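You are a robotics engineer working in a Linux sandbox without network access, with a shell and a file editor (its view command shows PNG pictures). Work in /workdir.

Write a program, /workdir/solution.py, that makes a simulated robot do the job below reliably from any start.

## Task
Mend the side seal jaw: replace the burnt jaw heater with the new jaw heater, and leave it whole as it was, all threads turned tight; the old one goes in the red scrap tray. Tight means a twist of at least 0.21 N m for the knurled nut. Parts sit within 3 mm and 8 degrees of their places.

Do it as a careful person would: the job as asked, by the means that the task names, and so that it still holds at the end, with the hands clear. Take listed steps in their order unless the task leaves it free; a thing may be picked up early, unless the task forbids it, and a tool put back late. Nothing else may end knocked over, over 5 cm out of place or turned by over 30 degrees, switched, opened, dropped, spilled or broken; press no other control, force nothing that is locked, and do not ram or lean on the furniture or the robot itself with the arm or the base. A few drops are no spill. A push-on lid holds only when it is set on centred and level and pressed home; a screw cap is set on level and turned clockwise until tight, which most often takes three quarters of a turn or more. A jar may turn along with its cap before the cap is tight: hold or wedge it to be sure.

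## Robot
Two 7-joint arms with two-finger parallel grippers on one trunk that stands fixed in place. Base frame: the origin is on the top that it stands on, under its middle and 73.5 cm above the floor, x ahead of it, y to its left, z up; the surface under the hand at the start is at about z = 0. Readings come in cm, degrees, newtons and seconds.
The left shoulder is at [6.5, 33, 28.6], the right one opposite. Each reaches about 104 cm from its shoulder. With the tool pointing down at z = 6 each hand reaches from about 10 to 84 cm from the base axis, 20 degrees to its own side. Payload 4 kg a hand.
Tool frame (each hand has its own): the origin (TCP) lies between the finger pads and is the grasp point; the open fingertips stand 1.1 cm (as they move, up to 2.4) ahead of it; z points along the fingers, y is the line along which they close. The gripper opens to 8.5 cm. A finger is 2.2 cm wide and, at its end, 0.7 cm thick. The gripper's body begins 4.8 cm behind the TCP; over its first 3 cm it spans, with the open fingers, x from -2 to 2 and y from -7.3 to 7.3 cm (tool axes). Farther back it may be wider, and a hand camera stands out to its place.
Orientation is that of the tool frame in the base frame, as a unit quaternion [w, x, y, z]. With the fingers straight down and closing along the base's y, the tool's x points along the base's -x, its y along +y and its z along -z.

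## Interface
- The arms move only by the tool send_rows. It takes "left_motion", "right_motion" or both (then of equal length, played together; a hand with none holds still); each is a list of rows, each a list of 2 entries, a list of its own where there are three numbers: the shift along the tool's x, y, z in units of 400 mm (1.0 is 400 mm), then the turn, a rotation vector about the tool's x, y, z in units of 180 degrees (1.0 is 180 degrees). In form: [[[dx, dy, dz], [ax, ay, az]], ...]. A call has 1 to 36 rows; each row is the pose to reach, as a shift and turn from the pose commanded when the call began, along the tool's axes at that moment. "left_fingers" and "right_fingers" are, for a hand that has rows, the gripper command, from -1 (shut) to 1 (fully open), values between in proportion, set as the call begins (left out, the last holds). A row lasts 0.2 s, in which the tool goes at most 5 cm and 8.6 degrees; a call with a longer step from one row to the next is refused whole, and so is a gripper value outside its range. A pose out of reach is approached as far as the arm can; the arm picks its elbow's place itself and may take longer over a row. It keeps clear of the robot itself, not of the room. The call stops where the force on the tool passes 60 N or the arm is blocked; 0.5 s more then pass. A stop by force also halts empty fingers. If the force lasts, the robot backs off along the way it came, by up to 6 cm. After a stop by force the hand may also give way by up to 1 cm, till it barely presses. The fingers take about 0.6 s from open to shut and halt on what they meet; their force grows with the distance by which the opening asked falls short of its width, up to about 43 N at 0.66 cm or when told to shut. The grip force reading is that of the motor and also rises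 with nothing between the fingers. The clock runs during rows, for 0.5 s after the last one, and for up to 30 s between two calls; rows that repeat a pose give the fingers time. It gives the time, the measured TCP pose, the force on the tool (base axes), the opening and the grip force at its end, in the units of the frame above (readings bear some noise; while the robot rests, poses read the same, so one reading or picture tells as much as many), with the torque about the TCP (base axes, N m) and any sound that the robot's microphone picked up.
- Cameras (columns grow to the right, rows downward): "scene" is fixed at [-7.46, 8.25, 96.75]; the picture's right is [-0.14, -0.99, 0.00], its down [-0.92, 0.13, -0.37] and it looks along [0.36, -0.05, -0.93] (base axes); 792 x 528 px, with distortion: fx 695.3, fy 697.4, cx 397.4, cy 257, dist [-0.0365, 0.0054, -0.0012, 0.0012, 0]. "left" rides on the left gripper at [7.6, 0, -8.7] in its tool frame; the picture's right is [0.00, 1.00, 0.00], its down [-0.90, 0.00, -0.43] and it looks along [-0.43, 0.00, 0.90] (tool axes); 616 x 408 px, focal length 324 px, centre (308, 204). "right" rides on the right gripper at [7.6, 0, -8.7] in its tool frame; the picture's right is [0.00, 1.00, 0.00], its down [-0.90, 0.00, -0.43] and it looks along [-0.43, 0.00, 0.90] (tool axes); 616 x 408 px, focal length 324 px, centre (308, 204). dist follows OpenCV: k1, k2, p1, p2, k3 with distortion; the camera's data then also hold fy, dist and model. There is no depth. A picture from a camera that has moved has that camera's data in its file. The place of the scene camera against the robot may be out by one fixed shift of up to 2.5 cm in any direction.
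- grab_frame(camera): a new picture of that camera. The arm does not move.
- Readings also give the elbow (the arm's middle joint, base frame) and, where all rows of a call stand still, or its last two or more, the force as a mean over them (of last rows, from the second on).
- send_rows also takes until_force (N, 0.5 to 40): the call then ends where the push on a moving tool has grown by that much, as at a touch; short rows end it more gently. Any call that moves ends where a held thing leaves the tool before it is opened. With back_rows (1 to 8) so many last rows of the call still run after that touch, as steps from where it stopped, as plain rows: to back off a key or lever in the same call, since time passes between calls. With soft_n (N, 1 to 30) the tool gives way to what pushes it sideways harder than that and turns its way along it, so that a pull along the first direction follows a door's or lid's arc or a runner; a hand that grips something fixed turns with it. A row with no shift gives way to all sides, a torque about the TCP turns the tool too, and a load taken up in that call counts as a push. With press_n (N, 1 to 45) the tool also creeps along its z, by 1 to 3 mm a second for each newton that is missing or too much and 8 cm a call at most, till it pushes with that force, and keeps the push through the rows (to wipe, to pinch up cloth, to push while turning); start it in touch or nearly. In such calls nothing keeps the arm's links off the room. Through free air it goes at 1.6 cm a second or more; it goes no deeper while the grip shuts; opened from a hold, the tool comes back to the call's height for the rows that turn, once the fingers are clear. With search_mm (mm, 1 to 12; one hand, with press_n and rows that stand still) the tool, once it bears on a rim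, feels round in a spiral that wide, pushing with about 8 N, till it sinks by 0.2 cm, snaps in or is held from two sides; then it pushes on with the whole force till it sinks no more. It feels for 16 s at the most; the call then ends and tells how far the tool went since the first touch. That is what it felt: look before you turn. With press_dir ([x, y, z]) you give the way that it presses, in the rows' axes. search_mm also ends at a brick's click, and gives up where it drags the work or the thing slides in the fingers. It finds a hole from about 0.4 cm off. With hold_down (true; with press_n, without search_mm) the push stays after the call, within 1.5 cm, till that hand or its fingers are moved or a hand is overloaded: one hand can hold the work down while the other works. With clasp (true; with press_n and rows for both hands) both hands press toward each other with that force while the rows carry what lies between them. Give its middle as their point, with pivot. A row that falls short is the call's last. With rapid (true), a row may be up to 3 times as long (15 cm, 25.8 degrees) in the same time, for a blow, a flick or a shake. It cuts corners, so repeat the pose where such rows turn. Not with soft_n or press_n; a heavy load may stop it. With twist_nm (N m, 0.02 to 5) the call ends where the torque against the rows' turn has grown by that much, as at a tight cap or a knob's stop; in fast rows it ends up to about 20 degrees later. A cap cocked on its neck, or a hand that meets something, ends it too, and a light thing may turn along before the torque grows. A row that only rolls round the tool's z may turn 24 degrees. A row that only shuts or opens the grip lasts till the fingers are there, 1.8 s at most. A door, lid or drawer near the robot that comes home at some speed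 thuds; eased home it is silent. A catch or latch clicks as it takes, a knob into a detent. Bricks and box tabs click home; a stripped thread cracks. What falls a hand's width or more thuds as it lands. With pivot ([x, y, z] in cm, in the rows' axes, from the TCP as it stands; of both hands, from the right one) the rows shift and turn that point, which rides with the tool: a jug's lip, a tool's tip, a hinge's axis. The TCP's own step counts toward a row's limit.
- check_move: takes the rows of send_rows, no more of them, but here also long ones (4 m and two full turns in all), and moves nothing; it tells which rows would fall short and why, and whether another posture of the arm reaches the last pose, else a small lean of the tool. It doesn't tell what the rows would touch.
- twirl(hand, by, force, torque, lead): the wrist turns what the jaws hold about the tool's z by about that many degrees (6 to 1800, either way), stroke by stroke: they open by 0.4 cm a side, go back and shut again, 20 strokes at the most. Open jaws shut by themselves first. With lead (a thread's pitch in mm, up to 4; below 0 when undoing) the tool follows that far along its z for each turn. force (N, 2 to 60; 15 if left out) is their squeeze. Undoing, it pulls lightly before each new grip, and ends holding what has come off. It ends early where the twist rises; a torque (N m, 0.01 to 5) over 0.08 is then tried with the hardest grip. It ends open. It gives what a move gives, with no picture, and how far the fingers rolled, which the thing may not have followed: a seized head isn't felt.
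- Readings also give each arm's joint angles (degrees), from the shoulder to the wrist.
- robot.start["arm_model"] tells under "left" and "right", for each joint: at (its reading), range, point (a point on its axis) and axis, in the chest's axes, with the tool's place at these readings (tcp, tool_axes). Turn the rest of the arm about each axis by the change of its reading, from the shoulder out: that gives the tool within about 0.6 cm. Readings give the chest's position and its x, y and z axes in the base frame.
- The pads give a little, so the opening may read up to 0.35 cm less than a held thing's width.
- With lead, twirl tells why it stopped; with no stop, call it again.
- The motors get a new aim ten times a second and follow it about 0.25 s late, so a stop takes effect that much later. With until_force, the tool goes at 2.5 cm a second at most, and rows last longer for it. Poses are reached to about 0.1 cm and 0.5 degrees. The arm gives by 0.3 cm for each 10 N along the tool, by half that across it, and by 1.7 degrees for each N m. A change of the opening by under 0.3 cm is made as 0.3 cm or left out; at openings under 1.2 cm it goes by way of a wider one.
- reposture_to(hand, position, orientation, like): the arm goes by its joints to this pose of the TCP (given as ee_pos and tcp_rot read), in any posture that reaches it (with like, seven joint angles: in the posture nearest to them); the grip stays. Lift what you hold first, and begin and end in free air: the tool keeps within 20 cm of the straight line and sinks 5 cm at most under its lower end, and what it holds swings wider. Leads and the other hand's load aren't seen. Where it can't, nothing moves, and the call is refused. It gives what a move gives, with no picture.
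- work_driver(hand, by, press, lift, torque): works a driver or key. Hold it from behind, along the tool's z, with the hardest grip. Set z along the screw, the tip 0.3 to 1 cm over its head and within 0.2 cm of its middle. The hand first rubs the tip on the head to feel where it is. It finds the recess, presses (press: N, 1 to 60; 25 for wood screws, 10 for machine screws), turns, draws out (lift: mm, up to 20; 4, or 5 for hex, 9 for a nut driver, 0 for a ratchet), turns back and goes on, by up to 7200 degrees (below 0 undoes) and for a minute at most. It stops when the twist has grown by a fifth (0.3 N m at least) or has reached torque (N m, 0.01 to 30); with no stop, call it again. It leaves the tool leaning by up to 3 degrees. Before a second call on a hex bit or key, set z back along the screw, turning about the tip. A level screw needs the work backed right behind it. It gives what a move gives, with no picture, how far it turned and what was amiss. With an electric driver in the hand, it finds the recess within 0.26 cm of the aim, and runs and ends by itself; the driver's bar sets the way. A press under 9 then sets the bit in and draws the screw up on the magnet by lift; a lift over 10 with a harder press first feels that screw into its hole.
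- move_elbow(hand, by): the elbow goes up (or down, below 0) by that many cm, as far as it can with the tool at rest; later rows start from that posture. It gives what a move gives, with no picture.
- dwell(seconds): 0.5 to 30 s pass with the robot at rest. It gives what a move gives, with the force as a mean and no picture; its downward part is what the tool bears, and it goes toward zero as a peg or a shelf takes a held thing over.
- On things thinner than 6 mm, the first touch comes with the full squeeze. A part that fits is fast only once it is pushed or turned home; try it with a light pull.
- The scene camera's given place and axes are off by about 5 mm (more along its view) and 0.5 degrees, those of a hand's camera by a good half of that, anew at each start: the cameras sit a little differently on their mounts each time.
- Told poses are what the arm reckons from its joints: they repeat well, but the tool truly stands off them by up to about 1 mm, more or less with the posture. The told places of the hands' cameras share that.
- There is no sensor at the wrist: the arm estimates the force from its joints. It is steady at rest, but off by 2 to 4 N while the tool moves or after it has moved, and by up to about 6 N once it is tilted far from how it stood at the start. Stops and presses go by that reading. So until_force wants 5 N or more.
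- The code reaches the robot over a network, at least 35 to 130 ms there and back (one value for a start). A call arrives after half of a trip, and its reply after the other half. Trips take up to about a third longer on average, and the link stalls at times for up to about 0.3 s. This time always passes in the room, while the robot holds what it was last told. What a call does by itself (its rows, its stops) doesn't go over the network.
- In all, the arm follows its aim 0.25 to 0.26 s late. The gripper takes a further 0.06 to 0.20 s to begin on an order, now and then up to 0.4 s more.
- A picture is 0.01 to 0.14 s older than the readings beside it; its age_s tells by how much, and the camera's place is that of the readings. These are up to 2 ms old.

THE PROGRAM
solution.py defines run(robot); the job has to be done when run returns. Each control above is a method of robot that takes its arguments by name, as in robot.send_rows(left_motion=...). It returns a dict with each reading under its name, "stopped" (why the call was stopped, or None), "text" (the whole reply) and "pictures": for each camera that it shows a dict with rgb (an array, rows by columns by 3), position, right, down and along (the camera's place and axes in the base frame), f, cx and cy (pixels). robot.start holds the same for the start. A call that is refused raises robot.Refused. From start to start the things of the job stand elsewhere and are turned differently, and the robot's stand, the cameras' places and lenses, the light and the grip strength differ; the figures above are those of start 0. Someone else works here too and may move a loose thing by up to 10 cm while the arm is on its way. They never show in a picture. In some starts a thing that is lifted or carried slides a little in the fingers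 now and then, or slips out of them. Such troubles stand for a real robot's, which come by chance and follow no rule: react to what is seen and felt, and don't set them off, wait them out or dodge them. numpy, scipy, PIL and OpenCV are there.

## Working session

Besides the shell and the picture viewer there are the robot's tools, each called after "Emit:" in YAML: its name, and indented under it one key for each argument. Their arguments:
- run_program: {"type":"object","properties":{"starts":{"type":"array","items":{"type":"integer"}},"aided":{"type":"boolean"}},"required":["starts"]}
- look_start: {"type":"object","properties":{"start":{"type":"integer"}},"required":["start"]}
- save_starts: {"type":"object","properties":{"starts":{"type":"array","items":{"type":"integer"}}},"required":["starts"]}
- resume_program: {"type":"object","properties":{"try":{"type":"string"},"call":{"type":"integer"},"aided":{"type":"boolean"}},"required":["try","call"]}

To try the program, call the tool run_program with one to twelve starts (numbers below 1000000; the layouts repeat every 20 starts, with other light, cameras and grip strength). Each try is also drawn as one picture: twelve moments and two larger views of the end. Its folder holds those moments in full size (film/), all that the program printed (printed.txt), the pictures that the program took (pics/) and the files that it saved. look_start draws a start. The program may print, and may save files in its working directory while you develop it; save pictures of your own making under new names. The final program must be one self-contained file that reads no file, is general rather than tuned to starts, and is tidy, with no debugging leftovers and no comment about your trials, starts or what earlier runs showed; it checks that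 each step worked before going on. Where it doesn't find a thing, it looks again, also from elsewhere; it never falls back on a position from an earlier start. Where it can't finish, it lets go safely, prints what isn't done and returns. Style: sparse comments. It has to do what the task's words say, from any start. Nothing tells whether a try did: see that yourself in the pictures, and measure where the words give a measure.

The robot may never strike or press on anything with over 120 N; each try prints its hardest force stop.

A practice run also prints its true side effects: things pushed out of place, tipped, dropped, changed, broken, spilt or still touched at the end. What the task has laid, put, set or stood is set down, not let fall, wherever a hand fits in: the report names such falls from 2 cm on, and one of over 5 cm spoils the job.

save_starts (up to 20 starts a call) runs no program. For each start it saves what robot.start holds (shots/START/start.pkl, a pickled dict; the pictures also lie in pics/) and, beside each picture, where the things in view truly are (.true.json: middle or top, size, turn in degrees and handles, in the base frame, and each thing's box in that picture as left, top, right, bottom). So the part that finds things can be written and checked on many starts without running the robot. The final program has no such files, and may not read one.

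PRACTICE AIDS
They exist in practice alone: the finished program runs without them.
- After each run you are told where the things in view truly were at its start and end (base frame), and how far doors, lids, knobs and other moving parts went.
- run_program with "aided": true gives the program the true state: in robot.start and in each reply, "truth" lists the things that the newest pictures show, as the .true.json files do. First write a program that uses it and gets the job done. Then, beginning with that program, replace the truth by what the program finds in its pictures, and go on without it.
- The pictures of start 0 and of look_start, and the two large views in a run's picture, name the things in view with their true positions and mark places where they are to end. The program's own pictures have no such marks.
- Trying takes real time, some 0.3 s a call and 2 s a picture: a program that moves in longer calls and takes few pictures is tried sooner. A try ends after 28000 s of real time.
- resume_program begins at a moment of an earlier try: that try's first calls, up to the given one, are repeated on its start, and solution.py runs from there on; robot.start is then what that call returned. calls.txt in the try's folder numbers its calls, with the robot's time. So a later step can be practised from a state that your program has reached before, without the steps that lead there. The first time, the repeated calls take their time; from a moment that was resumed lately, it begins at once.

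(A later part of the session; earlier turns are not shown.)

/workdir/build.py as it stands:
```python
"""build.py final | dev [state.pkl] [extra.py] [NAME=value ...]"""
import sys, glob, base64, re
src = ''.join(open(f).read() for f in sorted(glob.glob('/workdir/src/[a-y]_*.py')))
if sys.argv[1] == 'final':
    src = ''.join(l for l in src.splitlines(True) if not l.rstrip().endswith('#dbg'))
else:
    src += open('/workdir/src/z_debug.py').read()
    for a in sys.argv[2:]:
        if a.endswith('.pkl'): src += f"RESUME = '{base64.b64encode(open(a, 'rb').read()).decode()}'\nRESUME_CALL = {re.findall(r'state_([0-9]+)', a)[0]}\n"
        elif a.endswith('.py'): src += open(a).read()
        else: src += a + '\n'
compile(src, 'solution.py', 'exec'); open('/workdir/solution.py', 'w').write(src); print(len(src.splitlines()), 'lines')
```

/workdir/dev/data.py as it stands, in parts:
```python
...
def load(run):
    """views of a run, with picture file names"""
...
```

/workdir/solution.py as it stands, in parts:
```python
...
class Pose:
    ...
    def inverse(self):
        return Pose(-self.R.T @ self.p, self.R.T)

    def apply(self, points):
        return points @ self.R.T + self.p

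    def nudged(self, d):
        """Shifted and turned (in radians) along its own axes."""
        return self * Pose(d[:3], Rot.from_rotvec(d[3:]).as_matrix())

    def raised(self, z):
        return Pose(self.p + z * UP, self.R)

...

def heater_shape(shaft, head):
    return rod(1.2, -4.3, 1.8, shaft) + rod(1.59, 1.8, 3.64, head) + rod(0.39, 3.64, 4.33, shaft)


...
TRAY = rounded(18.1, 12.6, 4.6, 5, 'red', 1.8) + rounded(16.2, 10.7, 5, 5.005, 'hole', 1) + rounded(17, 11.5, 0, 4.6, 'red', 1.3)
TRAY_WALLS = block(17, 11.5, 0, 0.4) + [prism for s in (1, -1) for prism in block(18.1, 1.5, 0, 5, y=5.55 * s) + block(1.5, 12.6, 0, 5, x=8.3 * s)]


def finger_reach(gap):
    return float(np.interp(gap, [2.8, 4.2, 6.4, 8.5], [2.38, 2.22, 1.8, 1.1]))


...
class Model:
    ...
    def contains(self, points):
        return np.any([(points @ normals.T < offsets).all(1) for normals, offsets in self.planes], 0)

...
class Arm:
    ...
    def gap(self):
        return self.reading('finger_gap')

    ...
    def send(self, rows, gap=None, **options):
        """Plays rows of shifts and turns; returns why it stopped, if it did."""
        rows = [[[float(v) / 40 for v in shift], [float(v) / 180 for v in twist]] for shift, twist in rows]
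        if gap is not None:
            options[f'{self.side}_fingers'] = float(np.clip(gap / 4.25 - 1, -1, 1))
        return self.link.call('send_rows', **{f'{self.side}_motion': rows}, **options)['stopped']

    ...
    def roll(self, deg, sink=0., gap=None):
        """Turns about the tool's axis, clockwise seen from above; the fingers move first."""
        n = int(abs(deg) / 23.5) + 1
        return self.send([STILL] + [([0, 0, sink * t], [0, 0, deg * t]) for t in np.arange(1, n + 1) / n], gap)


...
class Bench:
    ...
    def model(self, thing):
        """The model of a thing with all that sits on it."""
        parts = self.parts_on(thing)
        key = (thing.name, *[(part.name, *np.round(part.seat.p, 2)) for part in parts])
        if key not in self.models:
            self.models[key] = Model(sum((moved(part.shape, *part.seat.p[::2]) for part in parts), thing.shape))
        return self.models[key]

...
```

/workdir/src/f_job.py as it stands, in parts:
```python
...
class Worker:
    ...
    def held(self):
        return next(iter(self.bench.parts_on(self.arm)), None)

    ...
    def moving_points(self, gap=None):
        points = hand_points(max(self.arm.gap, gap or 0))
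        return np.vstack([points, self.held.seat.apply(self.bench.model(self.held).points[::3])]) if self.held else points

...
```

Emit:
run_program:
  starts: [0,3]
  aided: true

```text
start 0: the program crashed; ended at 23 s after 6 calls; force stops 0; side effects: none; picture: runs/013_start0/film.png
truly, at the start (base frame, cm): side seal jaw middle [28.8, 14.5, 7.2], turned -64.0 degrees; jaw heater middle [43.1, -14.4, 5.0], turned -121.0 degrees; heat guard middle [28.8, 14.5, 11.5], turned -64.0 degrees; knurled nut middle [26.8, 18.6, 13.7], turned -64.0 degrees; knurled nut middle [30.8, 10.4, 13.7], turned -64.0 degrees; red scrap tray top [25.5, -22.0, 0.4], turned -90.0 degrees; leaflet middle [54.7, 15.5, 13.3], turned -89.0 degrees; heater holder middle [39.6, -20.1, 1.7], turned -121.0 degrees
truly, at the end (base frame, cm): side seal jaw middle [28.8, 14.5, 7.2], turned -64.0 degrees; jaw heater middle [43.1, -14.4, 5.0], turned -121.0 degrees; terminal bar middle [28.8, 14.5, 11.8], turned -64.0 degrees; heat guard middle [28.8, 14.5, 11.5], turned -64.0 degrees; knurled nut middle [26.8, 18.6, 13.7], turned -64.0 degrees; knurled nut middle [30.8, 10.4, 13.7], turned -64.0 degrees; red scrap tray top [25.5, -22.0, 0.4], turned -90.0 degrees; leaflet middle [54.7, 15.5, 13.3], turned -89.0 degrees; heater holder middle [39.6, -20.1, 1.7], turned -121.0 degrees; scrap tray middle [25.5, -22.0, 2.5], turned -90.0 degrees
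Traceback (most recent call last):
  File "solution.py", line 1326, in run
    mender.persist(todo[0][1])
    ~~~~~~~~~~~~~~^^^^^^^^^^^^
  File "solution.py", line 1312, in persist
    return step()
  File "solution.py", line 1060, in survey
    self.use(self.arms[0])
    ~~~~~~~~^^^^^^^^^^^^^^
  File "solution.py", line 691, in use
    self.stand_by()
    ~~~~~~~~~~~~~^^
  File "solution.py", line 696, in stand_by
    self.travel(down(p, self.arm.easy_yaw(p)))
    ~~~~~~~~~~~^^^^^^^^^^^^^^^^^^^^^^^^^^^^^^^
  File "solution.py", line 676, in travel
    self.check(arm.follow(route[1:] + [goal] * (z[-1] <= goal.p[2]), gap=gap))
                                      ~~~~~~~^~~~~~~~~~~~~~~~~~~~~~
TypeError: can't multiply sequence by non-int of type 'numpy.bool'

start 3: the program crashed; ended at 21 s after 6 calls; force stops 0; side effects: none; picture: runs/013_start3/film.png
truly, at the start (base frame, cm): side seal jaw middle [31.4, 31.5, 7.2], turned -125.0 degrees; jaw heater middle [48.9, -6.4, 5.0], turned -100.0 degrees; jaw heater middle [30.2, 29.7, 7.2], turned -125.0 degrees; heat probe middle [31.4, 31.5, 7.9], turned -125.0 degrees; terminal bar middle [31.4, 31.5, 11.8], turned -125.0 degrees; heat guard middle [31.4, 31.5, 11.5], turned -125.0 degrees; knurled nut middle [34.1, 35.2, 13.7], turned -125.0 degrees; knurled nut middle [28.8, 27.7, 13.7], turned -125.0 degrees; burnt jaw heater middle [32.6, 33.2, 7.2], turned -125.0 degrees; red scrap tray top [30.5, -12.0, 0.4], turned -90.0 degrees; scrap tray middle [30.5, -12.0, 2.5], turned -90.0 degrees; heater holder middle [47.8, -13.0, 1.7], turned -100.0 degrees; leaflet middle [64.8, 20.2, 13.3], turned -94.0 degrees
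truly, at the end (base frame, cm): side seal jaw middle [31.4, 31.5, 7.2], turned -125.0 degrees; jaw heater middle [48.9, -6.4, 5.0], turned -100.0 degrees; jaw heater middle [30.2, 29.7, 7.2], turned -125.0 degrees; heat probe middle [31.4, 31.5, 7.9], turned -125.0 degrees; heat guard middle [31.4, 31.5, 11.5], turned -125.0 degrees; knurled nut middle [34.1, 35.2, 13.7], turned -125.0 degrees; knurled nut middle [28.8, 27.7, 13.7], turned -125.0 degrees; burnt jaw heater middle [32.6, 33.2, 7.2], turned -125.0 degrees; red scrap tray top [30.5, -12.0, 0.4], turned -90.0 degrees; heater holder middle [47.8, -13.0, 1.7], turned -100.0 degrees; leaflet middle [64.8, 20.2, 13.3], turned -94.0 degrees; scrap tray middle [30.5, -12.0, 2.5], turned -90.0 degrees
Traceback (most recent call last):
  File "solution.py", line 1326, in run
    mender.persist(todo[0][1])
    ~~~~~~~~~~~~~~^^^^^^^^^^^^
  File "solution.py", line 1312, in persist
    return step()
  File "solution.py", line 1060, in survey
    self.use(self.arms[0])
    ~~~~~~~~^^^^^^^^^^^^^^
  File "solution.py", line 691, in use
    self.stand_by()
    ~~~~~~~~~~~~~^^
  File "solution.py", line 696, in stand_by
    self.travel(down(p, self.arm.easy_yaw(p)))
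    ~~~~~~~~~~~^^^^^^^^^^^^^^^^^^^^^^^^^^^^^^^
  File "solution.py", line 676, in travel
    self.check(arm.follow(route[1:] + [goal] * (z[-1] <= goal.p[2]), gap=gap))
                                      ~~~~~~~^~~~~~~~~~~~~~~~~~~~~~
TypeError: can't multiply sequence by non-int of type 'numpy.bool'
```

```bash
cd /workdir; cat runs/013_start0/log.txt | cut -c1-220; ls runs/011_start0/pics | head -50; python3 - <<'E'
import json
v=json.load(open('/workdir/runs/013_start0/views.json'))
print({k:v[0][k] for k in v[0] if k!='truth'})
print(v[0]['truth'][:2])
E
```

```text
STEP find the jaw, the heater holder and the tray call 0 t 0.0
  1 t1.3 send_rows l n [33.27, 31.73, 36.67] yp[0.0, 0.0] g8.52 F[0.0, -0.1, 0.0] J[86, -20, 60, 102, 17, 88, 152]   
  2 t10.0 reposture_to l n [33.27, 31.73, 36.67] yp[0.0, 0.0] g8.52 F[0.0, 0.0, 0.0] J[86, -20, 60, 102, 17, 88, 152]   
  3 t10.0 grab_frame l n [33.27, 31.73, 36.67] yp[0.0, 0.0] g8.52 F[0.0, 0.0, 0.0] J[86, -20, 60, 102, 17, 88, 152]   view 0
survey jaw [28.79, 14.48, 0.0] u [-0.0, -0.0, 1.0] score 0.78 sup 0.75 err [-0.01, -0.02, 0.0] tilt 0 dyaw -0.2
survey heater holder [39.64, -20.14, 0.0] u [0.0, 0.0, 1.0] score 0.83 sup 0.79 err [0.04, -0.04, 0.0] tilt 0 dyaw -0.0
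survey scrap tray [25.58, -22.01, 0.0] u [0.0, 0.0, 1.0] score 0.90 sup 0.91 err [0.08, -0.01, 0.0] tilt 0 dyaw 0.1
  4 t13.8 send_rows l n1 [33.28, 31.75, 37.03] yp[0.0, 0.0] g8.52 F[-0.6, 0.4, -0.4] J[85, -20, 60, 101, 17, 89, 152]   
  5 t23.1 reposture_to l n [41.99, 19.99, 37.96] yp[-180.0, -0.0] g8.52 F[-1.1, 0.2, 0.2] J[19, 9, 0, 83, 0, 88, -20]   
  6 t23.1 grab_frame l n [41.99, 19.99, 37.96] yp[-180.0, -0.0] g8.52 F[-1.1, 0.2, 0.2] J[19, 9, 0, 83, 0, 88, -20]   view 1
survey jaw [29.18, 14.72, -0.0] u [0.0, 0.0, 1.0] score 0.80 sup 0.76 err [0.38, 0.22, 0.0] tilt 0 dyaw -0.3 BIG
survey heater holder [1.91, 31.85, -0.0] u [-0.0, -0.0, 1.0] score 0.41 sup 0.43 err [-37.69, 51.95, 0.0] tilt 0 dyaw -69.9 BIG
survey scrap tray [26.0, -21.55, -0.0] u [-0.0, 0.0, 1.0] score 0.71 sup 0.62 err [0.5, 0.45, 0.0] tilt 0 dyaw 0.0 BIG
000_left.json
000_left.png
000_right.json
000_right.png
000_scene.json
000_scene.png
007_right.json
007_right.png
008_left.json
008_left.png
014_left.json
014_left.png
020_left.json
020_left.png
026_left.json
026_left.png
032_left.json
032_left.png
084_left.json
084_left.png
090_left.json
090_left.png
096_left.json
096_left.png
102_left.json
102_left.png
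149_left.json
149_left.png
154_left.json
154_left.png
160_left.json
160_left.png
166_left.json
166_left.png
173_left.json
173_left.png
179_left.json
179_left.png
184_left.json
184_left.png
189_left.json
189_left.png
194_left.json
194_left.png
200_left.json
200_left.png
206_left.json
206_left.png
212_left.json
212_left.png
{'call': 3, 'side': 'right', 'p': [44.96, -18.06, 38.0], 'R': [[1.0, 0.0, 0.0], [0.0, -1.0, 0.0], [0.0, 0.0, -1.0]], 'gap': 8.52, 'mount': [[0.0, 0.0, 0.0], [[1.0, 0.0, 0.0], [0.0, 1.0, 0.0], [0.0, 0.0, 1.0]]], 'step': 'find the jaw, the heater holder and the tray', 'position': [52.53, -18.02, 46.83], 'right': [0.0006, -1.0, -0.0005], 'down': [-0.9031, -0.0008, 0.4295], 'along': [-0.4295, 0.0001, -0.9031], 'f': 324.5, 'cx': 308.0, 'cy': 204.0, 'age_s': 0.114}
[{'name': 'side seal jaw', 'centre': [28.8, 14.5, 7.2], 'size': [16.0, 10.0, 14.4], 'yaw': -64.0, 'tilt': 0, 'foot_top_z': [0.0, 14.4]}, {'name': 'jaw heater', 'centre': [43.1, -14.4, 5.0], 'size': [1.6, 1.6, 8.6], 'yaw': -121.0, 'tilt': 0, 'foot_top_z': [0.7, 9.3]}]
```

```bash
cd /workdir; cat dev/mont.py; ls runs/011_start0/pics/*left.png | sed -n '4p;6p;8p;10p;12p;14p' | xargs python3 dev/mont.py /tmp/m.png 0.8 3
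```

```text
import sys
from PIL import Image
out=sys.argv[1]; sc=float(sys.argv[2]); nc=int(sys.argv[3]); fs=sys.argv[4:]
ims=[Image.open(f).convert('RGB') for f in fs]
w=int(max(i.width for i in ims)*sc); h=int(max(i.height for i in ims)*sc)
im=Image.new('RGB',(w*nc,h*((len(ims)+nc-1)//nc)))
for k,i in enumerate(ims): im.paste(i.resize((int(i.width*sc),int(i.height*sc)),Image.LANCZOS),((k%nc)*w,(k//nc)*h))
im.save(out)
```

View /tmp/m.png

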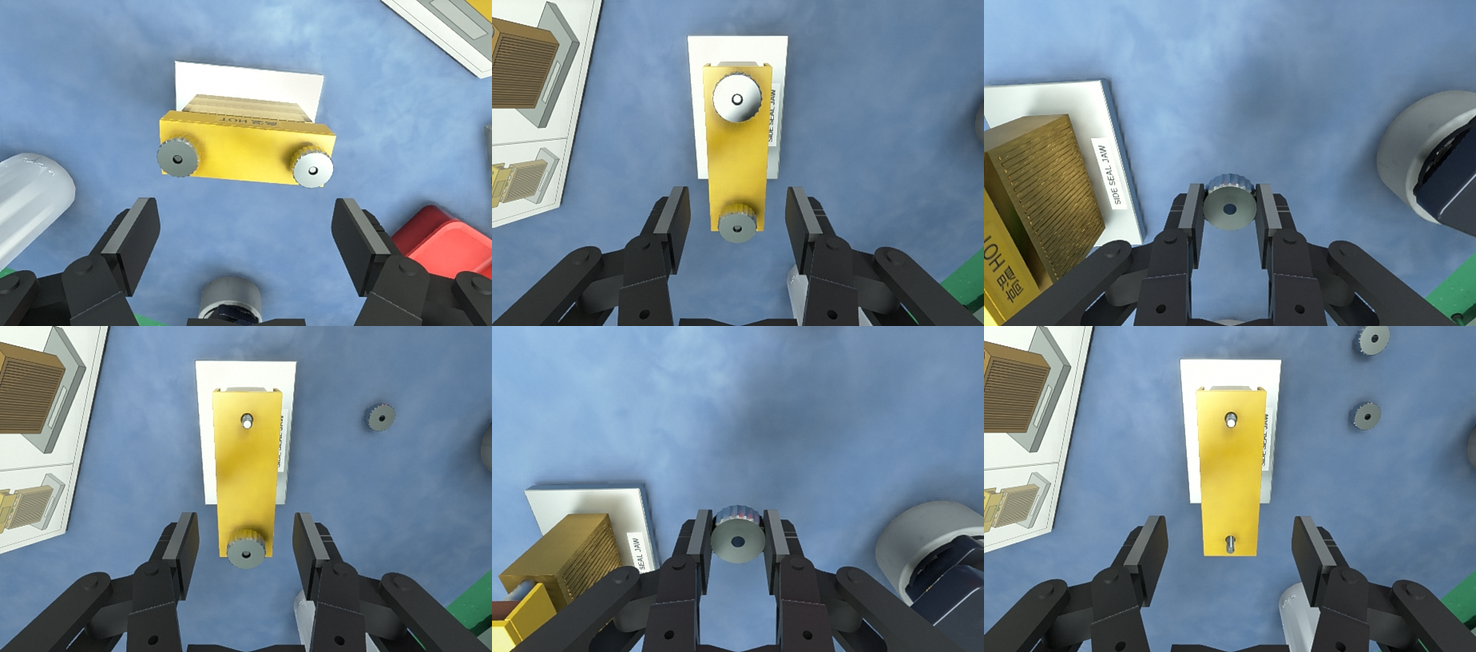

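```bash
cd /workdir; sed -i 's/\[goal\] \* (z\[-1\] <= goal.p\[2\])/[goal] * bool(z[-1] <= goal.p[2])/' src/f_job.py
cat > dev/fake.py <<'E'
"""Rough stand-in for the robot, for shaking out logic. usage: fake.py layout [seed] [drop=name:nth:rest:dist] ..."""
import sys, os, json, glob, time, runpy
import numpy as np, cv2
S = runpy.run_path('/workdir/solution.py'); G = S['run'].__globals__
from scipy.spatial.transform import Rotation as Rot
Pose, flat, down, turn, corners, Model, block, rod, UP = (S[k] for k in 'Pose flat down turn corners Model block rod UP'.split())
COL = dict(steel=(150, 158, 158), brown=(120, 62, 45), yellow=(225, 185, 50), white=(235, 235, 230), green=(40, 150, 70), red=(225, 60, 60), dark=(45, 40, 38), hole=(25, 28, 35))
CAM = Pose([7.6, 0, -8.7], np.array([[0, 1, 0], [-0.903, 0, -0.4295], [-0.4295, 0, 0.903]]).T)
class Body:
    def __init__(s, name, shape, pose, solid=None):
        s.name, s.shape, s.pose = name, shape, pose; s.model = Model(shape); s.solid = Model([p[:3] + ('steel',) for p in solid]) if solid else s.model; s.thread = 0
def render(bodies, cam, rng):
    v, u = np.mgrid[:408, :616]; rays = np.stack([(u - 307.5) / 324, (v - 203.5) / 324, np.ones_like(u)], -1) @ cam.R.T
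    depth = np.where(rays[..., 2] < -1e-3, -cam.p[2] / np.minimum(rays[..., 2], -1e-3), 1e5); hit = cam.p + rays * depth[..., None]
    img = np.where(((hit[..., 0] > -3) & (np.abs(hit[..., 1] - 10) < 55) & (hit[..., 0] < 85))[..., None], np.array([100., 135, 175]), np.array([50., 140, 90]))
    for shape, pose in bodies:
        eye = pose.inverse().apply(cam.p)
        for prism in shape:
            o, z0, z1, tint = prism; z0, z1 = min(z0, z1), max(z0, z1)
            q = cam.inverse().apply(pose.apply(corners(prism)))
            if q[:, 2].max() < 0.5: continue
            uv = q[:, :2] / np.maximum(q[:, 2:], 0.3) * 324 + [307.5, 203.5]
            a, b = np.clip(uv.min(0) - 1, 0, [616, 408]).astype(int), np.clip(uv.max(0) + 2, 0, [616, 408]).astype(int)
            if (b <= a).any(): continue
            sl = np.s_[a[1]:b[1], a[0]:b[0]]; r = (rays[sl] @ pose.R).astype(np.float32)
            feet = np.c_[o, np.zeros(len(o))]; n = np.cross(np.roll(feet, -1, 0) - feet, UP); n /= np.linalg.norm(n, axis=1)[:, None]
            N = np.vstack([n, UP, -UP]); off = np.r_[(n * feet).sum(1), z1, -z0]
            rate = r @ N.T.astype(np.float32); t = (off - N @ eye).astype(np.float32) / np.where(np.abs(rate) < 1e-9, 1e-9, rate)
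            tin = np.where(rate < 0, t, -1e9); k = tin.argmax(-1); tin = tin.max(-1); tout = np.where(rate > 0, t, 1e9).min(-1)
            m = (tin < tout) & (tin > 0) & (tin < depth[sl]); shade = 0.62 + 0.38 * (N @ pose.R.T @ [0.35, 0.25, 0.9])
            depth[sl][m] = tin[m]; img[sl][m] = shade[k[m]][:, None] * np.array((150, 30, 30) if tint == 'hole' and len(o) == 16 else COL[tint or 'dark'])
    return np.clip(cv2.GaussianBlur(img, (0, 0), 0.6) + rng.normal(0, 2, img.shape), 0, 255).astype(np.uint8)
class Fake:
    class Refused(Exception): pass
    def __init__(s, layout, seed, drops):
        s.rng = np.random.default_rng(seed); s.drops = drops; s.takes = {}; s.armed = None
        T = {t['name']: t for f in sorted(glob.glob(f'/workdir/shots/{layout}/**/*.true.json', recursive=True)) for t in (lambda d: d['things'] if isinstance(d, dict) else d)(json.load(open(f)))}
        at = lambda n: flat([*T[n]['centre'][:2], 0], T[n]['yaw'])
        s.jaw = Body('side seal jaw', S['JAW'], at('side seal jaw')); s.holder = Body('heater holder', S['HOLDER'], at('heater holder'))
        if np.linalg.norm(s.holder.pose.apply(np.array([-6.75, 0, 0]))[:2] - s.holder.pose.p[:2]) < 0: pass
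        s.tray = Body('scrap tray', S['TRAY'], at('scrap tray'), S['TRAY_WALLS'])
        s.fixed = [s.jaw, s.holder, s.tray, Body('leaflet', block(42, 19, 0, 3, 'white') + block(42, 10, 3, 15, 'white') + block(42, 2, 15, 26.5, 'white'), at('leaflet'))]
        J = s.jaw.pose; w = s.rng.choice([1, -1]); H = S['heater_shape']
        s.parts = [Body('knurled nut', S['NUT'], J * Pose([x, 0, 13.7])) for x in (4.59, -4.59)] + [Body('heat guard', S['GUARD'], J * Pose([0, 0, 11.5])), Body('terminal bar', S['BAR'], J * Pose([0, 0, 11.8])),
            Body('burnt jaw heater', H('dark', 'dark'), J * Pose([2.1 * w, 0, 7.2])), Body('jaw heater', H('steel', 'white'), J * Pose([-2.1 * w, 0, 7.2])), Body('jaw heater', H('steel', 'white'), s.holder.pose * Pose([-6.75, 0, 5]))]
        for n in s.parts[:2]: n.thread = 2160
        s.tool = dict(left=down([33.3, 31.7, 36.7], 0), right=down([45.9, 1.6, 36.2], 0)); s.gap = dict(left=8.5, right=8.5); s.held = dict(left=None, right=None); s.clock = 0.
        s.mount = {k: Pose().nudged(np.r_[s.rng.normal(0, 0.15, 3), s.rng.normal(0, 0.003, 3)]) for k in s.tool}; s.start = s.reply(); s.n = 0
    def reply(s, stop=None):
        d = dict(clock=round(s.clock, 1), stopped=stop, text='')
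        for k, t in s.tool.items():
            d.update({f'{k}_ee_pos': np.round(t.p, 2).tolist(), f'{k}_tcp_rot': np.roll(Rot.from_matrix(t.R).as_quat(), 1).tolist(), f'{k}_finger_gap': round(s.gap[k], 2), f'{k}_ft_force': [0, 0, 0], f'{k}_joint angles': [0] * 7})
        return d
    def grab_frame(s, camera):
        cam = s.tool[camera] * CAM; g = s.gap[camera]; tip = S['finger_reach'](g)
        hand = [p for k in (1, -1) for p in block(2.2, 0.7, -6, tip, y=k * (g / 2 + 0.36))]
        rgb = render([(b.shape, b.pose) for b in s.fixed + s.parts] + [(hand, s.tool[camera])], cam * s.mount[camera], s.rng); s.n += 1
        cv2.imwrite(f'{s.n - 1:03d}.png', rgb[..., ::-1])
        truth = [dict(name=b.name, centre=b.pose.p.tolist(), yaw=S['bearing'](b.pose.R[:, 0]), tilt=round(np.degrees(np.arccos(np.clip(b.pose.R[2, 2], -1, 1))))) for b in s.fixed + s.parts]
        return dict(truth=truth, pictures={camera: dict(rgb=rgb, position=cam.p, right=cam.R[:, 0], down=cam.R[:, 1], along=cam.R[:, 2], f=324., cx=308., cy=204.)})
    def reposture_to(s, hand, position, orientation, like):
        s.tool[hand] = Pose(position, Rot.from_quat(np.roll(orientation, -1)).as_matrix()); s.clock += 8; return s.reply()
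    def seats(s, b):
        J = s.jaw.pose
        if 'nut' in b.name: return [J * Pose([x, 0, 14.3]) for x in (4.59, -4.59)]
        if 'heater' in b.name: return [J * Pose([x, 0, 7.2]) for x in (2.1, -2.1)] + [s.holder.pose * Pose([-6.75, 0, 5])]
        return [J * Pose([0, 0, 11.5 if 'guard' in b.name else 11.8])]
    def seat(s, b, pose, tol=0.25):
        return next((k for k in s.seats(b) if S['apart'](k.p, pose.p) < tol and pose.R[2, 2] > 0.99), None)
    def inside(s, pts, but):
        for o in s.fixed + s.parts:
            if o is not but and np.linalg.norm(pts - o.pose.p, axis=1).min() < 30 and o.solid.contains(o.pose.inverse().apply(pts)).any(): return o.name
        return 'table' if pts[:, 2].min() < 0 else None
    def collides(s, k, tool):
        b = s.held[k]; what = s.inside(tool.apply(S['hand_points'](s.gap[k] + 0.3)), b and b[0])
        if what or not b: return what
        pose = tool * b[1]; seat = s.seat(b[0], pose)
        if b[0].thread > 0: return 'thread' if abs(pose.p[2] - b[0].pose.p[2]) > 0.2 else None
        return ('seat' if pose.p[2] < seat.p[2] else None) if seat else s.inside(pose.apply(b[0].model.points), b[0])
    def settle(s, b):
        seat = s.seat(b, b.pose)
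        if seat:
            if b.thread <= 0: b.pose = Pose(seat.p, b.pose.R)
            return
        R = b.pose.R; V = np.vstack([R.T, -R.T]); v = max(V, key=lambda v: v[2])
        if 'heater' in b.name or 'nut' in b.name and abs(R[2, 2]) < 0.7: A = Rot.align_vectors([R[:, 2] * [1, 1, 0] + [1e-3, 0, 0]], [R[:, 2]])[0]
        else: A = Rot.align_vectors([UP], [v])[0]
        pose = Pose(b.pose.p, A.as_matrix() @ R); z0 = pose.p[2]; pose = pose.raised(0.001 - pose.apply(b.model.points)[:, 2].min())
        for _ in range(400):
            if not s.inside(pose.apply(b.model.points), b): break
            pose = pose.raised(0.05)
        b.pose = pose; print(f'   [{b.name} falls {z0 - pose.p[2]:.1f} to {np.round(pose.p, 1)} up {np.round(pose.R[:, 2], 1)}]')
    def fingers(s, k, want):
        tool = s.tool[k]
        if s.held[k]:
            if want > s.gap[k] + 0.1: b = s.held[k][0]; s.held[k] = None; s.settle(b); s.gap[k] = want; s.armed = None
            return
        for b in s.parts:
            q = (tool.inverse() * b.pose).apply(b.model.points); q = q[(np.abs(q[:, 0]) < 1.1) & (np.abs(q[:, 2] - 0.5) < 1.85) & (np.abs(q[:, 1]) < s.gap[k] / 2 + 0.1)]
            if len(q) and np.ptp(q[:, 1]) > max(want, 0.5):
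                g = tool.inverse() * b.pose; s.held[k] = (b, Pose(g.p - [0, (q[:, 1].max() + q[:, 1].min()) / 2, 0], g.R)); s.gap[k] = np.ptp(q[:, 1]) - 0.05
                if b.thread <= 0 and want == 0:
                    s.takes[b.name] = s.takes.get(b.name, 0) + 1
                    s.armed = next(([d, d[2]] for d in s.drops if d[0] in b.name and (d[0] != 'jaw heater' or b.name == d[0]) and d[1] == s.takes[b.name]), None)
                return
        s.gap[k] = want
    def spin(s, k, deg):
        b = s.held[k] and s.held[k][0]
        if b and 'nut' in b.name and s.seat(b, b.pose) and b.pose.p[2] < 14.4:
            b.thread = float(np.clip(b.thread + deg, 0, 2160)); b.pose.p[2] = 14.3 - b.thread / 3600; s.held[k] = (b, s.tool[k].inverse() * b.pose)
    def send_rows(s, until_force=None, search_mm=None, press_n=None, press_dir=None, **a):
        k = 'left' if 'left_motion' in a else 'right'; rows = a[k + '_motion']; json.dumps([a, press_dir]); assert 1 <= len(rows) <= 36
        t0 = s.tool[k]; last = Pose(); s.clock += 0.6
        if k + '_fingers' in a: s.fingers(k, (a[k + '_fingers'] + 1) * 4.25)
        if search_mm and s.held[k]:
            seat = s.seat(s.held[k][0], s.held[k][0].pose, 0.5)
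            if seat: t0.p[:2] += (seat.p - s.held[k][0].pose.p)[:2]; s.held[k][0].pose = t0 * s.held[k][1]
            return s.reply()
        for shift, tw in rows:
            step = Pose().nudged(np.r_[np.array(shift) * 40, np.array(tw) * np.pi]); d = last.inverse() * step; rv = Rot.from_matrix(d.R).as_rotvec(degrees=True); last = step
            if np.linalg.norm(d.p) > 5.01 or np.linalg.norm(rv) > (24 if np.linalg.norm(rv[:2]) < 0.01 else 8.6): raise s.Refused(f'step too long {d.p} {rv}')
            n = int(np.linalg.norm(d.p) / (0.05 if until_force else 0.7)) + 1; a0 = s.tool[k]; s.clock += 0.2
            for j in range(1, n + 1):
                tool = a0.nudged(np.r_[d.p, np.radians(rv)] * j / n); what = s.collides(k, tool)
                if what and (until_force or what not in ('seat', 'thread')) and not (s.collides(k, s.tool[k]) and d.p @ a0.R[2] > 0 and what != 'thread'):
                    if not until_force: print('   [HIT', what, np.round(tool.p, 1), ']')
                    return s.reply('the force on the tool changed by as much as was asked' if until_force else 'the force passed 60 N')
                s.tool[k] = tool
                if s.held[k] and s.held[k][0].thread <= 0: s.held[k][0].pose = tool * s.held[k][1]
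            s.spin(k, rv[2])
            if s.armed and s.held[k]:
                s.armed[1] -= 1
                if s.armed[1] <= 0:
                    b = s.held[k][0]; d = s.armed[0]; s.held[k] = s.armed = None; s.gap[k] = 0
                    if d[3] != 'here':
                        for _ in range(99):
                            p = b.pose.p + d[4] * S['heading'](s.rng.uniform(0, 360)); pose = Pose([*p[:2], 3], turn('z', s.rng.uniform(0, 360)) @ turn(d[3][0], float(d[3][1:])))
                            if p[0] > 8 and not s.inside(pose.apply(b.model.points) * [1, 1, 0] + [0, 0, 2], b): break
                        b.pose = pose
                    s.settle(b); return s.reply('the held thing left the tool')
        return s.reply()
    def twirl(s, hand, by, **a):
        s.fingers(hand, 0.1); s.spin(hand, by); b = s.held[hand]; s.fingers(hand, 3.5); s.clock += 5
        return s.reply('the twist at the wrist rose to the torque asked for' if b and b[0].thread >= 2160 else None)
if __name__ == '__main__':
    layout = int(sys.argv[1]); seed = int(sys.argv[2]) if len(sys.argv) > 2 else 0
    drops = [(n, int(k), int(r), how, float(d)) for n, k, r, how, d in (a.split(':') for a in sys.argv[3:])]
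    os.makedirs(f'/tmp/fake{layout}', exist_ok=True); os.chdir(f'/tmp/fake{layout}'); os.system('rm -f *')
    r = Fake(layout, seed, drops); t = time.time(); S['run'](r)
    J = r.jaw.pose.inverse()
    print(f'clock {r.clock:.0f} cpu {time.time() - t:.0f} views {r.n}', [(b.name[:5], np.round((r.tray.pose.inverse() if 'burnt' in b.name else J).apply(b.pose.p), 1).tolist(), round(b.pose.R[2, 2], 1), b.thread) for b in r.parts])
E
ls shots | head -30; ls shots/0 shots/0/*/; python3 build.py dev; timeout 550 python3 dev/fake.py 0 2>&1 | tail -30
```

```text
0
1
10
11
12
13
14
15
16
17
18
19
2
3
4
5
6
7
8
9
shots/0:
pics
start.pkl

shots/0/pics/:
000_left.json
000_left.png
000_left.true.json
000_right.json
000_right.png
000_right.true.json
000_scene.json
000_scene.png
000_scene.true.json
1394 lines
Traceback (most recent call last):
  File "/workdir/dev/fake.py", line 149, in <module>
    r = Fake(layout, seed, drops); t = time.time(); S['run'](r)
  File "/workdir/dev/fake.py", line 41, in __init__
    s.tray = Body('scrap tray', S['TRAY'], at('scrap tray'), S['TRAY_WALLS'])
                                           ~~^^^^^^^^^^^^^^
  File "/workdir/dev/fake.py", line 38, in <lambda>
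    at = lambda n: flat([*T[n]['centre'][:2], 0], T[n]['yaw'])
                          ~^^^
KeyError: 'scrap tray'
```

```bash
cd /workdir; sed -i "s/at('scrap tray')/at('red scrap tray')/; s/at = lambda n: flat(\[\*T\[n\]\['centre'\]\[:2\], 0\], T\[n\]\['yaw'\])/at = lambda n: flat([*T[n].get('centre', T[n].get('top'))[:2], 0], T[n]['yaw'])/" dev/fake.py; grep -o '"name": "red scrap tray".\{0,200\}' shots/0/pics/000_scene.true.json | head -2; timeout 550 python3 dev/fake.py 0 2>&1 | tail -30
```

```text
"name": "red scrap tray", "top": [25.5, -22.0, 0.4], "size": [14.6, 9.1], "yaw": -90.0}, {"name": "leaflet", "centre": [54.7, 15.5, 13.3], "size": [42.0, 19.3, 26.5], "yaw": -89.0, "tilt": 0, "foot_top_z": [0.0, 26.5], "box"
   [knurled nut falls 0.0 to [34.8 25.1  0.8] up [-0.  0.  1.]]
   [knurled nut falls 0.0 to [35.8  3.4  0.8] up [-0.  0.  1.]]
   [heat guard falls 0.0 to [18.8  9.   1.4] up [-0.  0.  1.]]
   [terminal bar falls 0.0 to [26.3 -1.5  0.8] up [ 0. -0.  1.]]
   [burnt jaw heater falls 3.2 to [ 25.5 -23.6   1.2] up [-0.  1.  0.]]
Stopped: the burnt heater is nowhere to be seen. Not done: scrap the burnt heater; fit the new heater; fit the terminal bar; fit the heat guard; fit the first nut; fit the second nut.
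clock 589 cpu 63 views 88 [('knurl', [13.1, 1.4, 0.8], np.float64(1.0), 0.0), ('knurl', [-6.9, 10.0, 0.8], np.float64(1.0), 0.0), ('heat ', [0.6, -11.4, 1.4], np.float64(1.0), 0), ('termi', [13.3, -9.3, 0.8], np.float64(1.0), 0), ('burnt', [1.6, 0.0, 1.2], np.float64(0.0), 0), ('jaw h', [2.1, 0.0, 7.2], np.float64(1.0), 0), ('jaw h', [32.2, 0.2, 5.0], np.float64(1.0), 0)]
```

```bash
cd /workdir; grep -v '^  [0-9]' /tmp/fake0/log.txt | cut -c1-170 | head -90
```

```text
STEP find the jaw, the heater holder and the tray call 0 t 0.0
survey jaw [29.04, 14.49, -0.0] u [0.0, 0.0, 1.0] score 0.88 sup 0.85 err [0.24, -0.01, 0.0] tilt 0 dyaw -0.3
survey heater holder [39.53, -20.0, -0.0] u [-0.0, -0.0, 1.0] score 0.88 sup 0.89 err [-0.07, 0.1, 0.0] tilt 0 dyaw -0.4
survey scrap tray [25.49, -21.79, -0.0] u [-0.0, -0.0, 1.0] score 0.92 sup 0.89 err [-0.01, 0.21, 0.0] tilt 0 dyaw -0.6
survey jaw [29.0, 14.52, -0.0] u [0.0, -0.0, 1.0] score 0.89 sup 0.85 err [0.2, 0.02, 0.0] tilt 0 dyaw 0.2
survey heater holder [39.9, -19.94, -0.0] u [-0.0, -0.0, 1.0] score 0.90 sup 0.90 err [0.3, 0.16, 0.0] tilt 0 dyaw 0.2 BIG
survey scrap tray [25.86, -21.86, -0.0] u [-0.0, 0.0, 1.0] score 0.88 sup 0.81 err [0.36, 0.14, 0.0] tilt 0 dyaw 0.2 BIG
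STEP measure the jaw call 7 t 21.2
sight jaw [28.94, 14.44, -0.0] u [-0.0, -0.0, 1.0] score 0.93 sup 0.92 err [0.14, -0.06, 0.0] tilt 0 dyaw 0.2
calibrate jaw [28.8, 14.5, -0.0] u [-0.0, -0.0, 1.0] score 0.86 sup 0.87 err [0.0, -0.0, 0.0] tilt 0 dyaw 0.1
STEP take off the first nut call 15 t 33.4
sight jaw [28.8, 14.5, -0.0] u [-0.0, 0.0, 1.0] score 0.96 sup 0.96 err [-0.0, 0.0, 0.0] tilt 0 dyaw 0.1
shows first nut 0.93 jaw [28.81, 14.51, -0.0] u [-0.0, 0.0, 1.0] score 0.91 sup 0.88 err [0.01, 0.01, 0.0] tilt 0 dyaw 0.1
hold first nut [34.76, 25.12, 3.83] u [-0.0, -0.0, 1.0] score 0.84 sup 0.92 err [0.01, 0.01, 0.02] tilt 0
sight first nut [34.76, 25.1, 0.81] u [-0.0, 0.0, 1.0] score 0.91 sup 0.93 err [-0.0, -0.0, -0.0] tilt 0
STEP take off the second nut call 63 t 128.6
sight jaw [28.8, 14.5, -0.0] u [-0.0, 0.0, 1.0] score 0.95 sup 0.95 err [0.0, 0.0, 0.0] tilt 0 dyaw 0.1
shows second nut 0.93 jaw [28.8, 14.5, -0.0] u [-0.0, -0.0, 1.0] score 0.84 sup 0.79 err [-0.0, 0.0, 0.0] tilt 0 dyaw 0.1
hold second nut [35.82, 3.39, 3.78] u [-0.0, 0.0, 1.0] score 0.79 sup 0.92 err [-0.0, 0.02, -0.03] tilt 0
sight second nut [35.83, 3.37, 0.81] u [0.0, 0.0, 1.0] score 0.93 sup 0.95 err [0.0, 0.0, -0.0] tilt 0
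STEP take off the heat guard call 112 t 222.0
sight jaw [28.8, 14.51, -0.0] u [-0.0, 0.0, 1.0] score 0.95 sup 0.94 err [-0.0, 0.01, 0.0] tilt 0 dyaw 0.1
shows heat guard 0.91 jaw [28.8, 14.51, -0.0] u [-0.0, 0.0, 1.0] score 0.95 sup 0.93 err [0.0, 0.01, 0.0] tilt 0 dyaw 0.1
hold heat guard [18.8, 9.0, 4.39] u [-0.0, 0.0, 1.0] score 0.92 sup 0.89 err [-0.0, 0.01, -0.02] tilt 0 dyaw 0.1
sight heat guard [18.81, 8.99, 1.4] u [0.0, -0.0, 1.0] score 0.96 sup 0.94 err [-0.0, 0.0, -0.0] tilt 0 dyaw 0.2
STEP take off the terminal bar call 127 t 241.6
sight jaw [28.8, 14.5, -0.0] u [-0.0, 0.0, 1.0] score 0.94 sup 0.96 err [0.0, -0.0, 0.0] tilt 0 dyaw 0.1
shows terminal bar 0.97 jaw [28.8, 14.5, -0.0] u [-0.0, 0.0, 1.0] score 0.94 sup 0.97 err [0.0, 0.0, 0.0] tilt 0 dyaw 0.1
hold terminal bar [26.29, -1.5, 3.81] u [0.0, 0.0, 1.0] score 0.92 sup 0.98 err [-0.0, 0.0, -0.0] tilt 0 dyaw 0.1
sight terminal bar [26.3, -1.5, 0.8] u [-0.0, -0.0, 1.0] score 0.91 sup 0.97 err [-0.0, 0.0, -0.0] tilt 0 dyaw 0.1
STEP pick out the burnt heater call 142 t 262.2
sight jaw [28.8, 14.5, -0.0] u [-0.0, 0.0, 1.0] score 0.94 sup 0.94 err [0.0, -0.0, 0.0] tilt 0 dyaw 0.2
heads [np.float32(137.04025), np.float32(691.5957)] jaw [28.8, 14.5, -0.0] u [-0.0, 0.0, 1.0] score 0.00  err [0.0, -0.0, 0.0] tilt 0 dyaw 0.2
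STEP scrap the burnt heater call 144 t 267.0
sight jaw [28.8, 14.5, -0.0] u [-0.0, 0.0, 1.0] score 0.94 sup 0.94 err [0.0, -0.0, 0.0] tilt 0 dyaw 0.2
shows burnt heater 0.84 jaw [28.81, 14.5, -0.0] u [-0.0, 0.0, 1.0] score 0.94 sup 0.93 err [0.01, 0.0, 0.0] tilt 0 dyaw 0.2
hold burnt heater [25.49, -21.77, 13.58] u [0.0, 0.0, 1.0] score 0.72 sup 0.80 err [0.0, 0.02, -0.02] tilt 0
sight scrap tray [25.5, -22.0, -0.0] u [-0.0, -0.0, 1.0] score 0.99 sup 0.99 err [-0.0, 0.0, 0.0] tilt 0 dyaw 0.1
examine burnt heater [28.67, -21.86, 1.13] u [-0.99, -0.13, 0.0] score 0.02 sup 0.04 err [3.17, 1.79, -0.07] tilt 90 BIG
levelled burnt heater [28.64, -21.89, 1.19] u [-0.99, -0.13, -0.0] score 0.02 sup 0.04 err [3.14, 1.76, -0.0] tilt 90 BIG
examine burnt heater [28.66, -20.32, 1.14] u [-0.99, -0.13, -0.0] score 0.02 sup 0.04 err [3.16, 3.33, -0.06] tilt 90 BIG
levelled burnt heater [28.64, -20.37, 1.19] u [-0.99, -0.13, -0.0] score 0.02 sup 0.04 err [3.14, 3.28, -0.0] tilt 90 BIG
candidate burnt heater [18.32, 5.86, 0.79] u [0.49, -0.87, -0.0] score 0.47 sup 0.47 err [-7.18, 29.5, -0.4] tilt 90 BIG
examine burnt heater [18.59, 5.99, 2.6] u [0.44, -0.9, -0.04] score 0.29 sup 0.31 err [-6.91, 29.64, 1.41] tilt 90 BIG
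levelled burnt heater [18.85, 6.08, 3.6] u [0.43, -0.9, -0.0] score 0.21 sup 0.14 err [-6.65, 29.73, 2.4] tilt 90 BIG
candidate burnt heater [18.04, 5.85, 0.79] u [-0.49, 0.87, -0.0] score 0.37 sup 0.37 err [-7.46, 29.5, -0.4] tilt 90 BIG
candidate burnt heater [15.21, 12.07, 0.79] u [0.5, -0.86, -0.0] score 0.31 sup 0.32 err [-10.29, 35.71, -0.4] tilt 90 BIG
candidate burnt heater [-3.09, -20.8, 0.8] u [-0.03, 1.0, 0.0] score 0.28 sup 0.30 err [-28.59, 2.85, -0.4] tilt 90 BIG
candidate burnt heater [-3.08, -23.8, 0.8] u [-0.03, 1.0, 0.0] score 0.28 sup 0.30 err [-28.58, -0.15, -0.4] tilt 90 BIG
candidate burnt heater [-3.08, -26.2, 0.8] u [-0.03, 1.0, 0.0] score 0.27 sup 0.29 err [-28.58, -2.55, -0.4] tilt 90 BIG
candidate burnt heater [31.64, 7.66, 2.0] u [-0.91, -0.42, 0.0] score 0.31 sup 0.35 err [6.14, 31.31, 0.8] tilt 90 BIG
candidate burnt heater [27.22, 16.29, 9.8] u [0.5, -0.87, 0.0] score 0.31 sup 0.34 err [1.72, 39.94, 8.6] tilt 90 BIG
candidate burnt heater [21.73, 17.21, 2.0] u [-0.47, 0.88, -0.0] score 0.26 sup 0.29 err [-3.77, 40.86, 0.8] tilt 90 BIG
candidate burnt heater [27.73, 0.19, 0.79] u [0.91, 0.41, -0.0] score 0.34 sup 0.39 err [2.23, 23.84, -0.4] tilt 90 BIG
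candidate burnt heater [25.19, -0.58, 2.4] u [-0.88, -0.48, -0.0] score 0.34 sup 0.37 err [-0.31, 23.07, 1.2] tilt 90 BIG
candidate burnt heater [28.59, -0.94, 2.4] u [-0.9, -0.43, -0.0] score 0.30 sup 0.31 err [3.08, 22.7, 1.2] tilt 90 BIG
candidate burnt heater [34.55, 12.5, 2.0] u [0.41, -0.91, -0.0] score 0.35 sup 0.41 err [9.05, 36.15, 0.8] tilt 90 BIG
candidate burnt heater [31.02, 19.69, 2.0] u [-0.47, 0.88, 0.0] score 0.31 sup 0.35 err [5.52, 43.34, 0.8] tilt 90 BIG
candidate burnt heater [31.28, 19.16, 2.0] u [0.41, -0.91, -0.0] score 0.30 sup 0.33 err [5.78, 42.81, 0.8] tilt 90 BIG
candidate burnt heater [39.29, 65.45, 0.8] u [-1.0, 0.02, 0.0] score 0.28 sup 0.30 err [13.79, 89.1, -0.4] tilt 90 BIG
candidate burnt heater [38.7, 65.46, 0.8] u [1.0, 0.03, 0.0] score 0.28 sup 0.29 err [13.2, 89.11, -0.4] tilt 90 BIG
candidate burnt heater [35.6, 65.45, 0.8] u [-1.0, 0.02, 0.0] score 0.28 sup 0.29 err [10.1, 89.1, -0.4] tilt 90 BIG
candidate burnt heater [45.3, 65.5, 0.8] u [1.0, 0.02, 0.0] score 0.31 sup 0.33 err [19.8, 89.15, -0.4] tilt 90 BIG
candidate burnt heater [53.52, 65.54, 0.8] u [-1.0, 0.02, 0.0] score 0.28 sup 0.29 err [28.02, 89.19, -0.4] tilt 90 BIG
candidate burnt heater [51.18, 65.53, 0.8] u [-1.0, 0.02, 0.0] score 0.27 sup 0.29 err [25.67, 89.18, -0.4] tilt 90 BIG
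candidate burnt heater [65.58, 65.37, 0.8] u [-1.0, 0.02, 0.0] score 0.29 sup 0.31 err [40.08, 89.02, -0.4] tilt 90 BIG
candidate burnt heater [65.68, 65.38, 0.8] u [1.0, 0.03, 0.0] score 0.29 sup 0.31 err [40.18, 89.03, -0.4] tilt 90 BIG
candidate burnt heater [63.77, 65.37, 0.8] u [-1.0, 0.03, 0.0] score 0.29 sup 0.31 err [38.27, 89.02, -0.4] tilt 90 BIG
candidate burnt heater [46.59, 65.29, 0.8] u [-1.0, 0.02, 0.0] score 0.28 sup 0.29 err [21.09, 88.94, -0.4] tilt 90 BIG
candidate burnt heater [64.75, 65.31, 0.8] u [-1.0, 0.01, 0.0] score 0.27 sup 0.27 err [39.25, 88.96, -0.4] tilt 90 BIG
candidate burnt heater [46.86, 65.29, 0.8] u [1.0, 0.03, 0.0] score 0.27 sup 0.28 err [21.36, 88.94, -0.4] tilt 90 BIG
candidate burnt heater [85.24, 48.12, 0.8] u [0.02, -1.0, 0.0] score 0.29 sup 0.32 err [59.74, 71.77, -0.4] tilt 90 BIG
candidate burnt heater [85.25, 49.93, 0.8] u [0.03, 1.0, 0.0] score 0.29 sup 0.31 err [59.75, 73.58, -0.4] tilt 90 BIG
candidate burnt heater [85.23, 55.33, 0.8] u [0.03, -1.0, 0.0] score 0.29 sup 0.30 err [59.73, 78.98, -0.4] tilt 90 BIG
candidate burnt heater [85.31, 33.72, 0.8] u [0.03, -1.0, 0.0] score 0.29 sup 0.31 err [59.81, 57.37, -0.4] tilt 90 BIG
candidate burnt heater [35.0, 65.18, 0.8] u [1.0, 0.03, 0.0] score 0.29 sup 0.31 err [9.5, 88.83, -0.4] tilt 90 BIG
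candidate burnt heater [33.16, 65.18, 0.8] u [1.0, 0.03, 0.0] score 0.29 sup 0.31 err [7.66, 88.83, -0.4] tilt 90 BIG
candidate burnt heater [22.08, 15.93, 0.79] u [-0.97, 0.25, -0.0] score 0.25 sup 0.28 err [-3.42, 39.58, -0.4] tilt 90 BIG
candidate burnt heater [28.22, 15.24, 9.8] u [0.57, -0.82, 0.0] score 0.22 sup 0.24 err [2.72, 38.89, 8.6] tilt 90 BIG
candidate burnt heater [22.2, 16.5, 0.79] u [-1.0, 0.02, -0.0] score 0.21 sup 0.24 err [-3.3, 40.15, -0.4] tilt 90 BIG
candidate burnt heater [85.26, 9.92, 0.8] u [0.02, -1.0, 0.0] score 0.28 sup 0.29 err [59.75, 33.57, -0.4] tilt 90 BIG
candidate burnt heater [85.23, 14.73, 0.8] u [0.02, -1.0, 0.0] score 0.27 sup 0.29 err [59.73, 38.38, -0.4] tilt 90 BIG
candidate burnt heater [85.27, 13.54, 0.8] u [0.03, 1.0, 0.0] score 0.27 sup 0.29 err [59.76, 37.18, -0.4] tilt 90 BIG
candidate burnt heater [85.24, -12.14, 0.8] u [0.02, 1.0, 0.0] score 0.30 sup 0.32 err [59.74, 11.51, -0.4] tilt 90 BIG
candidate burnt heater [85.23, -9.17, 0.8] u [0.02, 1.0, 0.0] score 0.29 sup 0.32 err [59.73, 14.47, -0.4] tilt 90 BIG
candidate burnt heater [85.25, -11.66, 0.8] u [0.04, -1.0, 0.0] score 0.29 sup 0.31 err [59.74, 11.98, -0.4] tilt 90 BIG
candidate burnt heater [0.02, -24.5, 0.8] u [-0.87, 0.49, -0.0] score 0.60 sup 0.59 err [-25.48, -0.85, -0.4] tilt 90 BIG
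examine burnt heater [-3.63, -25.43, 0.17] u [-0.03, -1.0, -0.0] score 0.29 sup 0.33 err [-29.13, -1.78, -1.03] tilt 90 BIG
levelled burnt heater [-3.46, -25.51, 0.79] u [-0.02, -1.0, 0.0] score 0.26 sup 0.29 err [-28.96, -1.86, -0.4] tilt 90 BIG
candidate burnt heater [28.0, -2.14, 0.8] u [-0.94, -0.35, 0.0] score 0.28 sup 0.30 err [2.5, 21.51, -0.4] tilt 90 BIG
```

```bash
cd /workdir; python3 - <<'E'
s=open('dev/fake.py').read()
s=s.replace("[(b.shape, b.pose) for b in s.fixed + s.parts] + [(hand","[([p[:3] + ('red',) for p in S['TRAY_WALLS']] if b is s.tray else b.shape, b.pose) for b in s.fixed + s.parts] + [(hand")
s=s.replace("round(b.pose.R[2, 2], 1), b.thread)","float(round(b.pose.R[2, 2], 1)), b.thread)")
open('dev/fake.py','w').write(s)
E
(timeout 550 python3 dev/fake.py 0 2>&1 | tail -30) & (timeout 550 python3 dev/fake.py 3 2>&1 | tail -30 > /tmp/o3); wait; cat /tmp/o3
```

```text
   [knurled nut falls 0.0 to [33.3 26.6  0.8] up [0. 0. 1.]]
   [knurled nut falls 0.0 to [35.8  3.4  0.8] up [-0.  0.  1.]]
   [heat guard falls 0.0 to [18.8  9.   1.4] up [ 0. -0.  1.]]
   [terminal bar falls 0.0 to [26.3 -1.5  0.8] up [-0.  0.  1.]]
the scrap tray does not stay put; trying again
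the scrap tray does not stay put; trying again
the scrap tray does not stay put; trying again
the scrap tray does not stay put; trying again
the scrap tray does not stay put; trying again
the scrap tray does not stay put; trying again
Stopped: it fails again and again. Not done: scrap the burnt heater; fit the new heater; fit the terminal bar; fit the heat guard; fit the first nut; fit the second nut.
   [burnt jaw heater falls 3.5 to [ 12.5 -19.4   0.8] up [ 1.   0.2 -0. ]]
clock 378 cpu 61 views 58 [('knurl', [13.1, 1.4, 0.8], 1.0, 0.0), ('knurl', [-8.9, 9.3, 0.8], 1.0, 0.0), ('heat ', [0.6, -11.4, 1.4], 1.0, 0), ('termi', [13.3, -9.3, 0.8], 1.0, 0), ('burnt', [-2.6, -13.0, 0.8], -0.0, 0), ('jaw h', [2.1, 0.0, 7.2], 1.0, 0), ('jaw h', [32.2, 0.2, 5.0], 1.0, 0)]
   [knurled nut falls 0.0 to [39.  41.8  0.8] up [-0.  0.  1.]]
   [knurled nut falls 0.0 to [36.8 22.2  0.8] up [ 0. -0.  1.]]
   [heat guard falls 0.0 to [43.9 30.5  1.4] up [ 0. -0.  1.]]
   [terminal bar falls 0.0 to [28.9 17.   0.8] up [0. 0. 1.]]
the scrap tray does not stay put; trying again
the scrap tray does not stay put; trying again
the scrap tray does not stay put; trying again
   [burnt jaw heater falls 3.3 to [ 30.5 -10.4   1.2] up [ 0. -1. -0.]]
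The heater is replaced and both nuts are tight.
clock 644 cpu 63 views 80 [('knurl', [4.6, 0.0, 13.7], 1.0, 2160.0), ('knurl', [-4.6, -0.0, 13.7], 1.0, 2160.0), ('heat ', [0.0, 0.0, 11.5], 1.0, 0), ('termi', [0.0, 0.0, 11.8], 1.0, 0), ('burnt', [-1.6, -0.0, 1.2], -0.0, 0), ('jaw h', [2.1, -0.0, 7.2], 1.0, 0), ('jaw h', [-2.1, -0.0, 7.2], 1.0, 0)]
```

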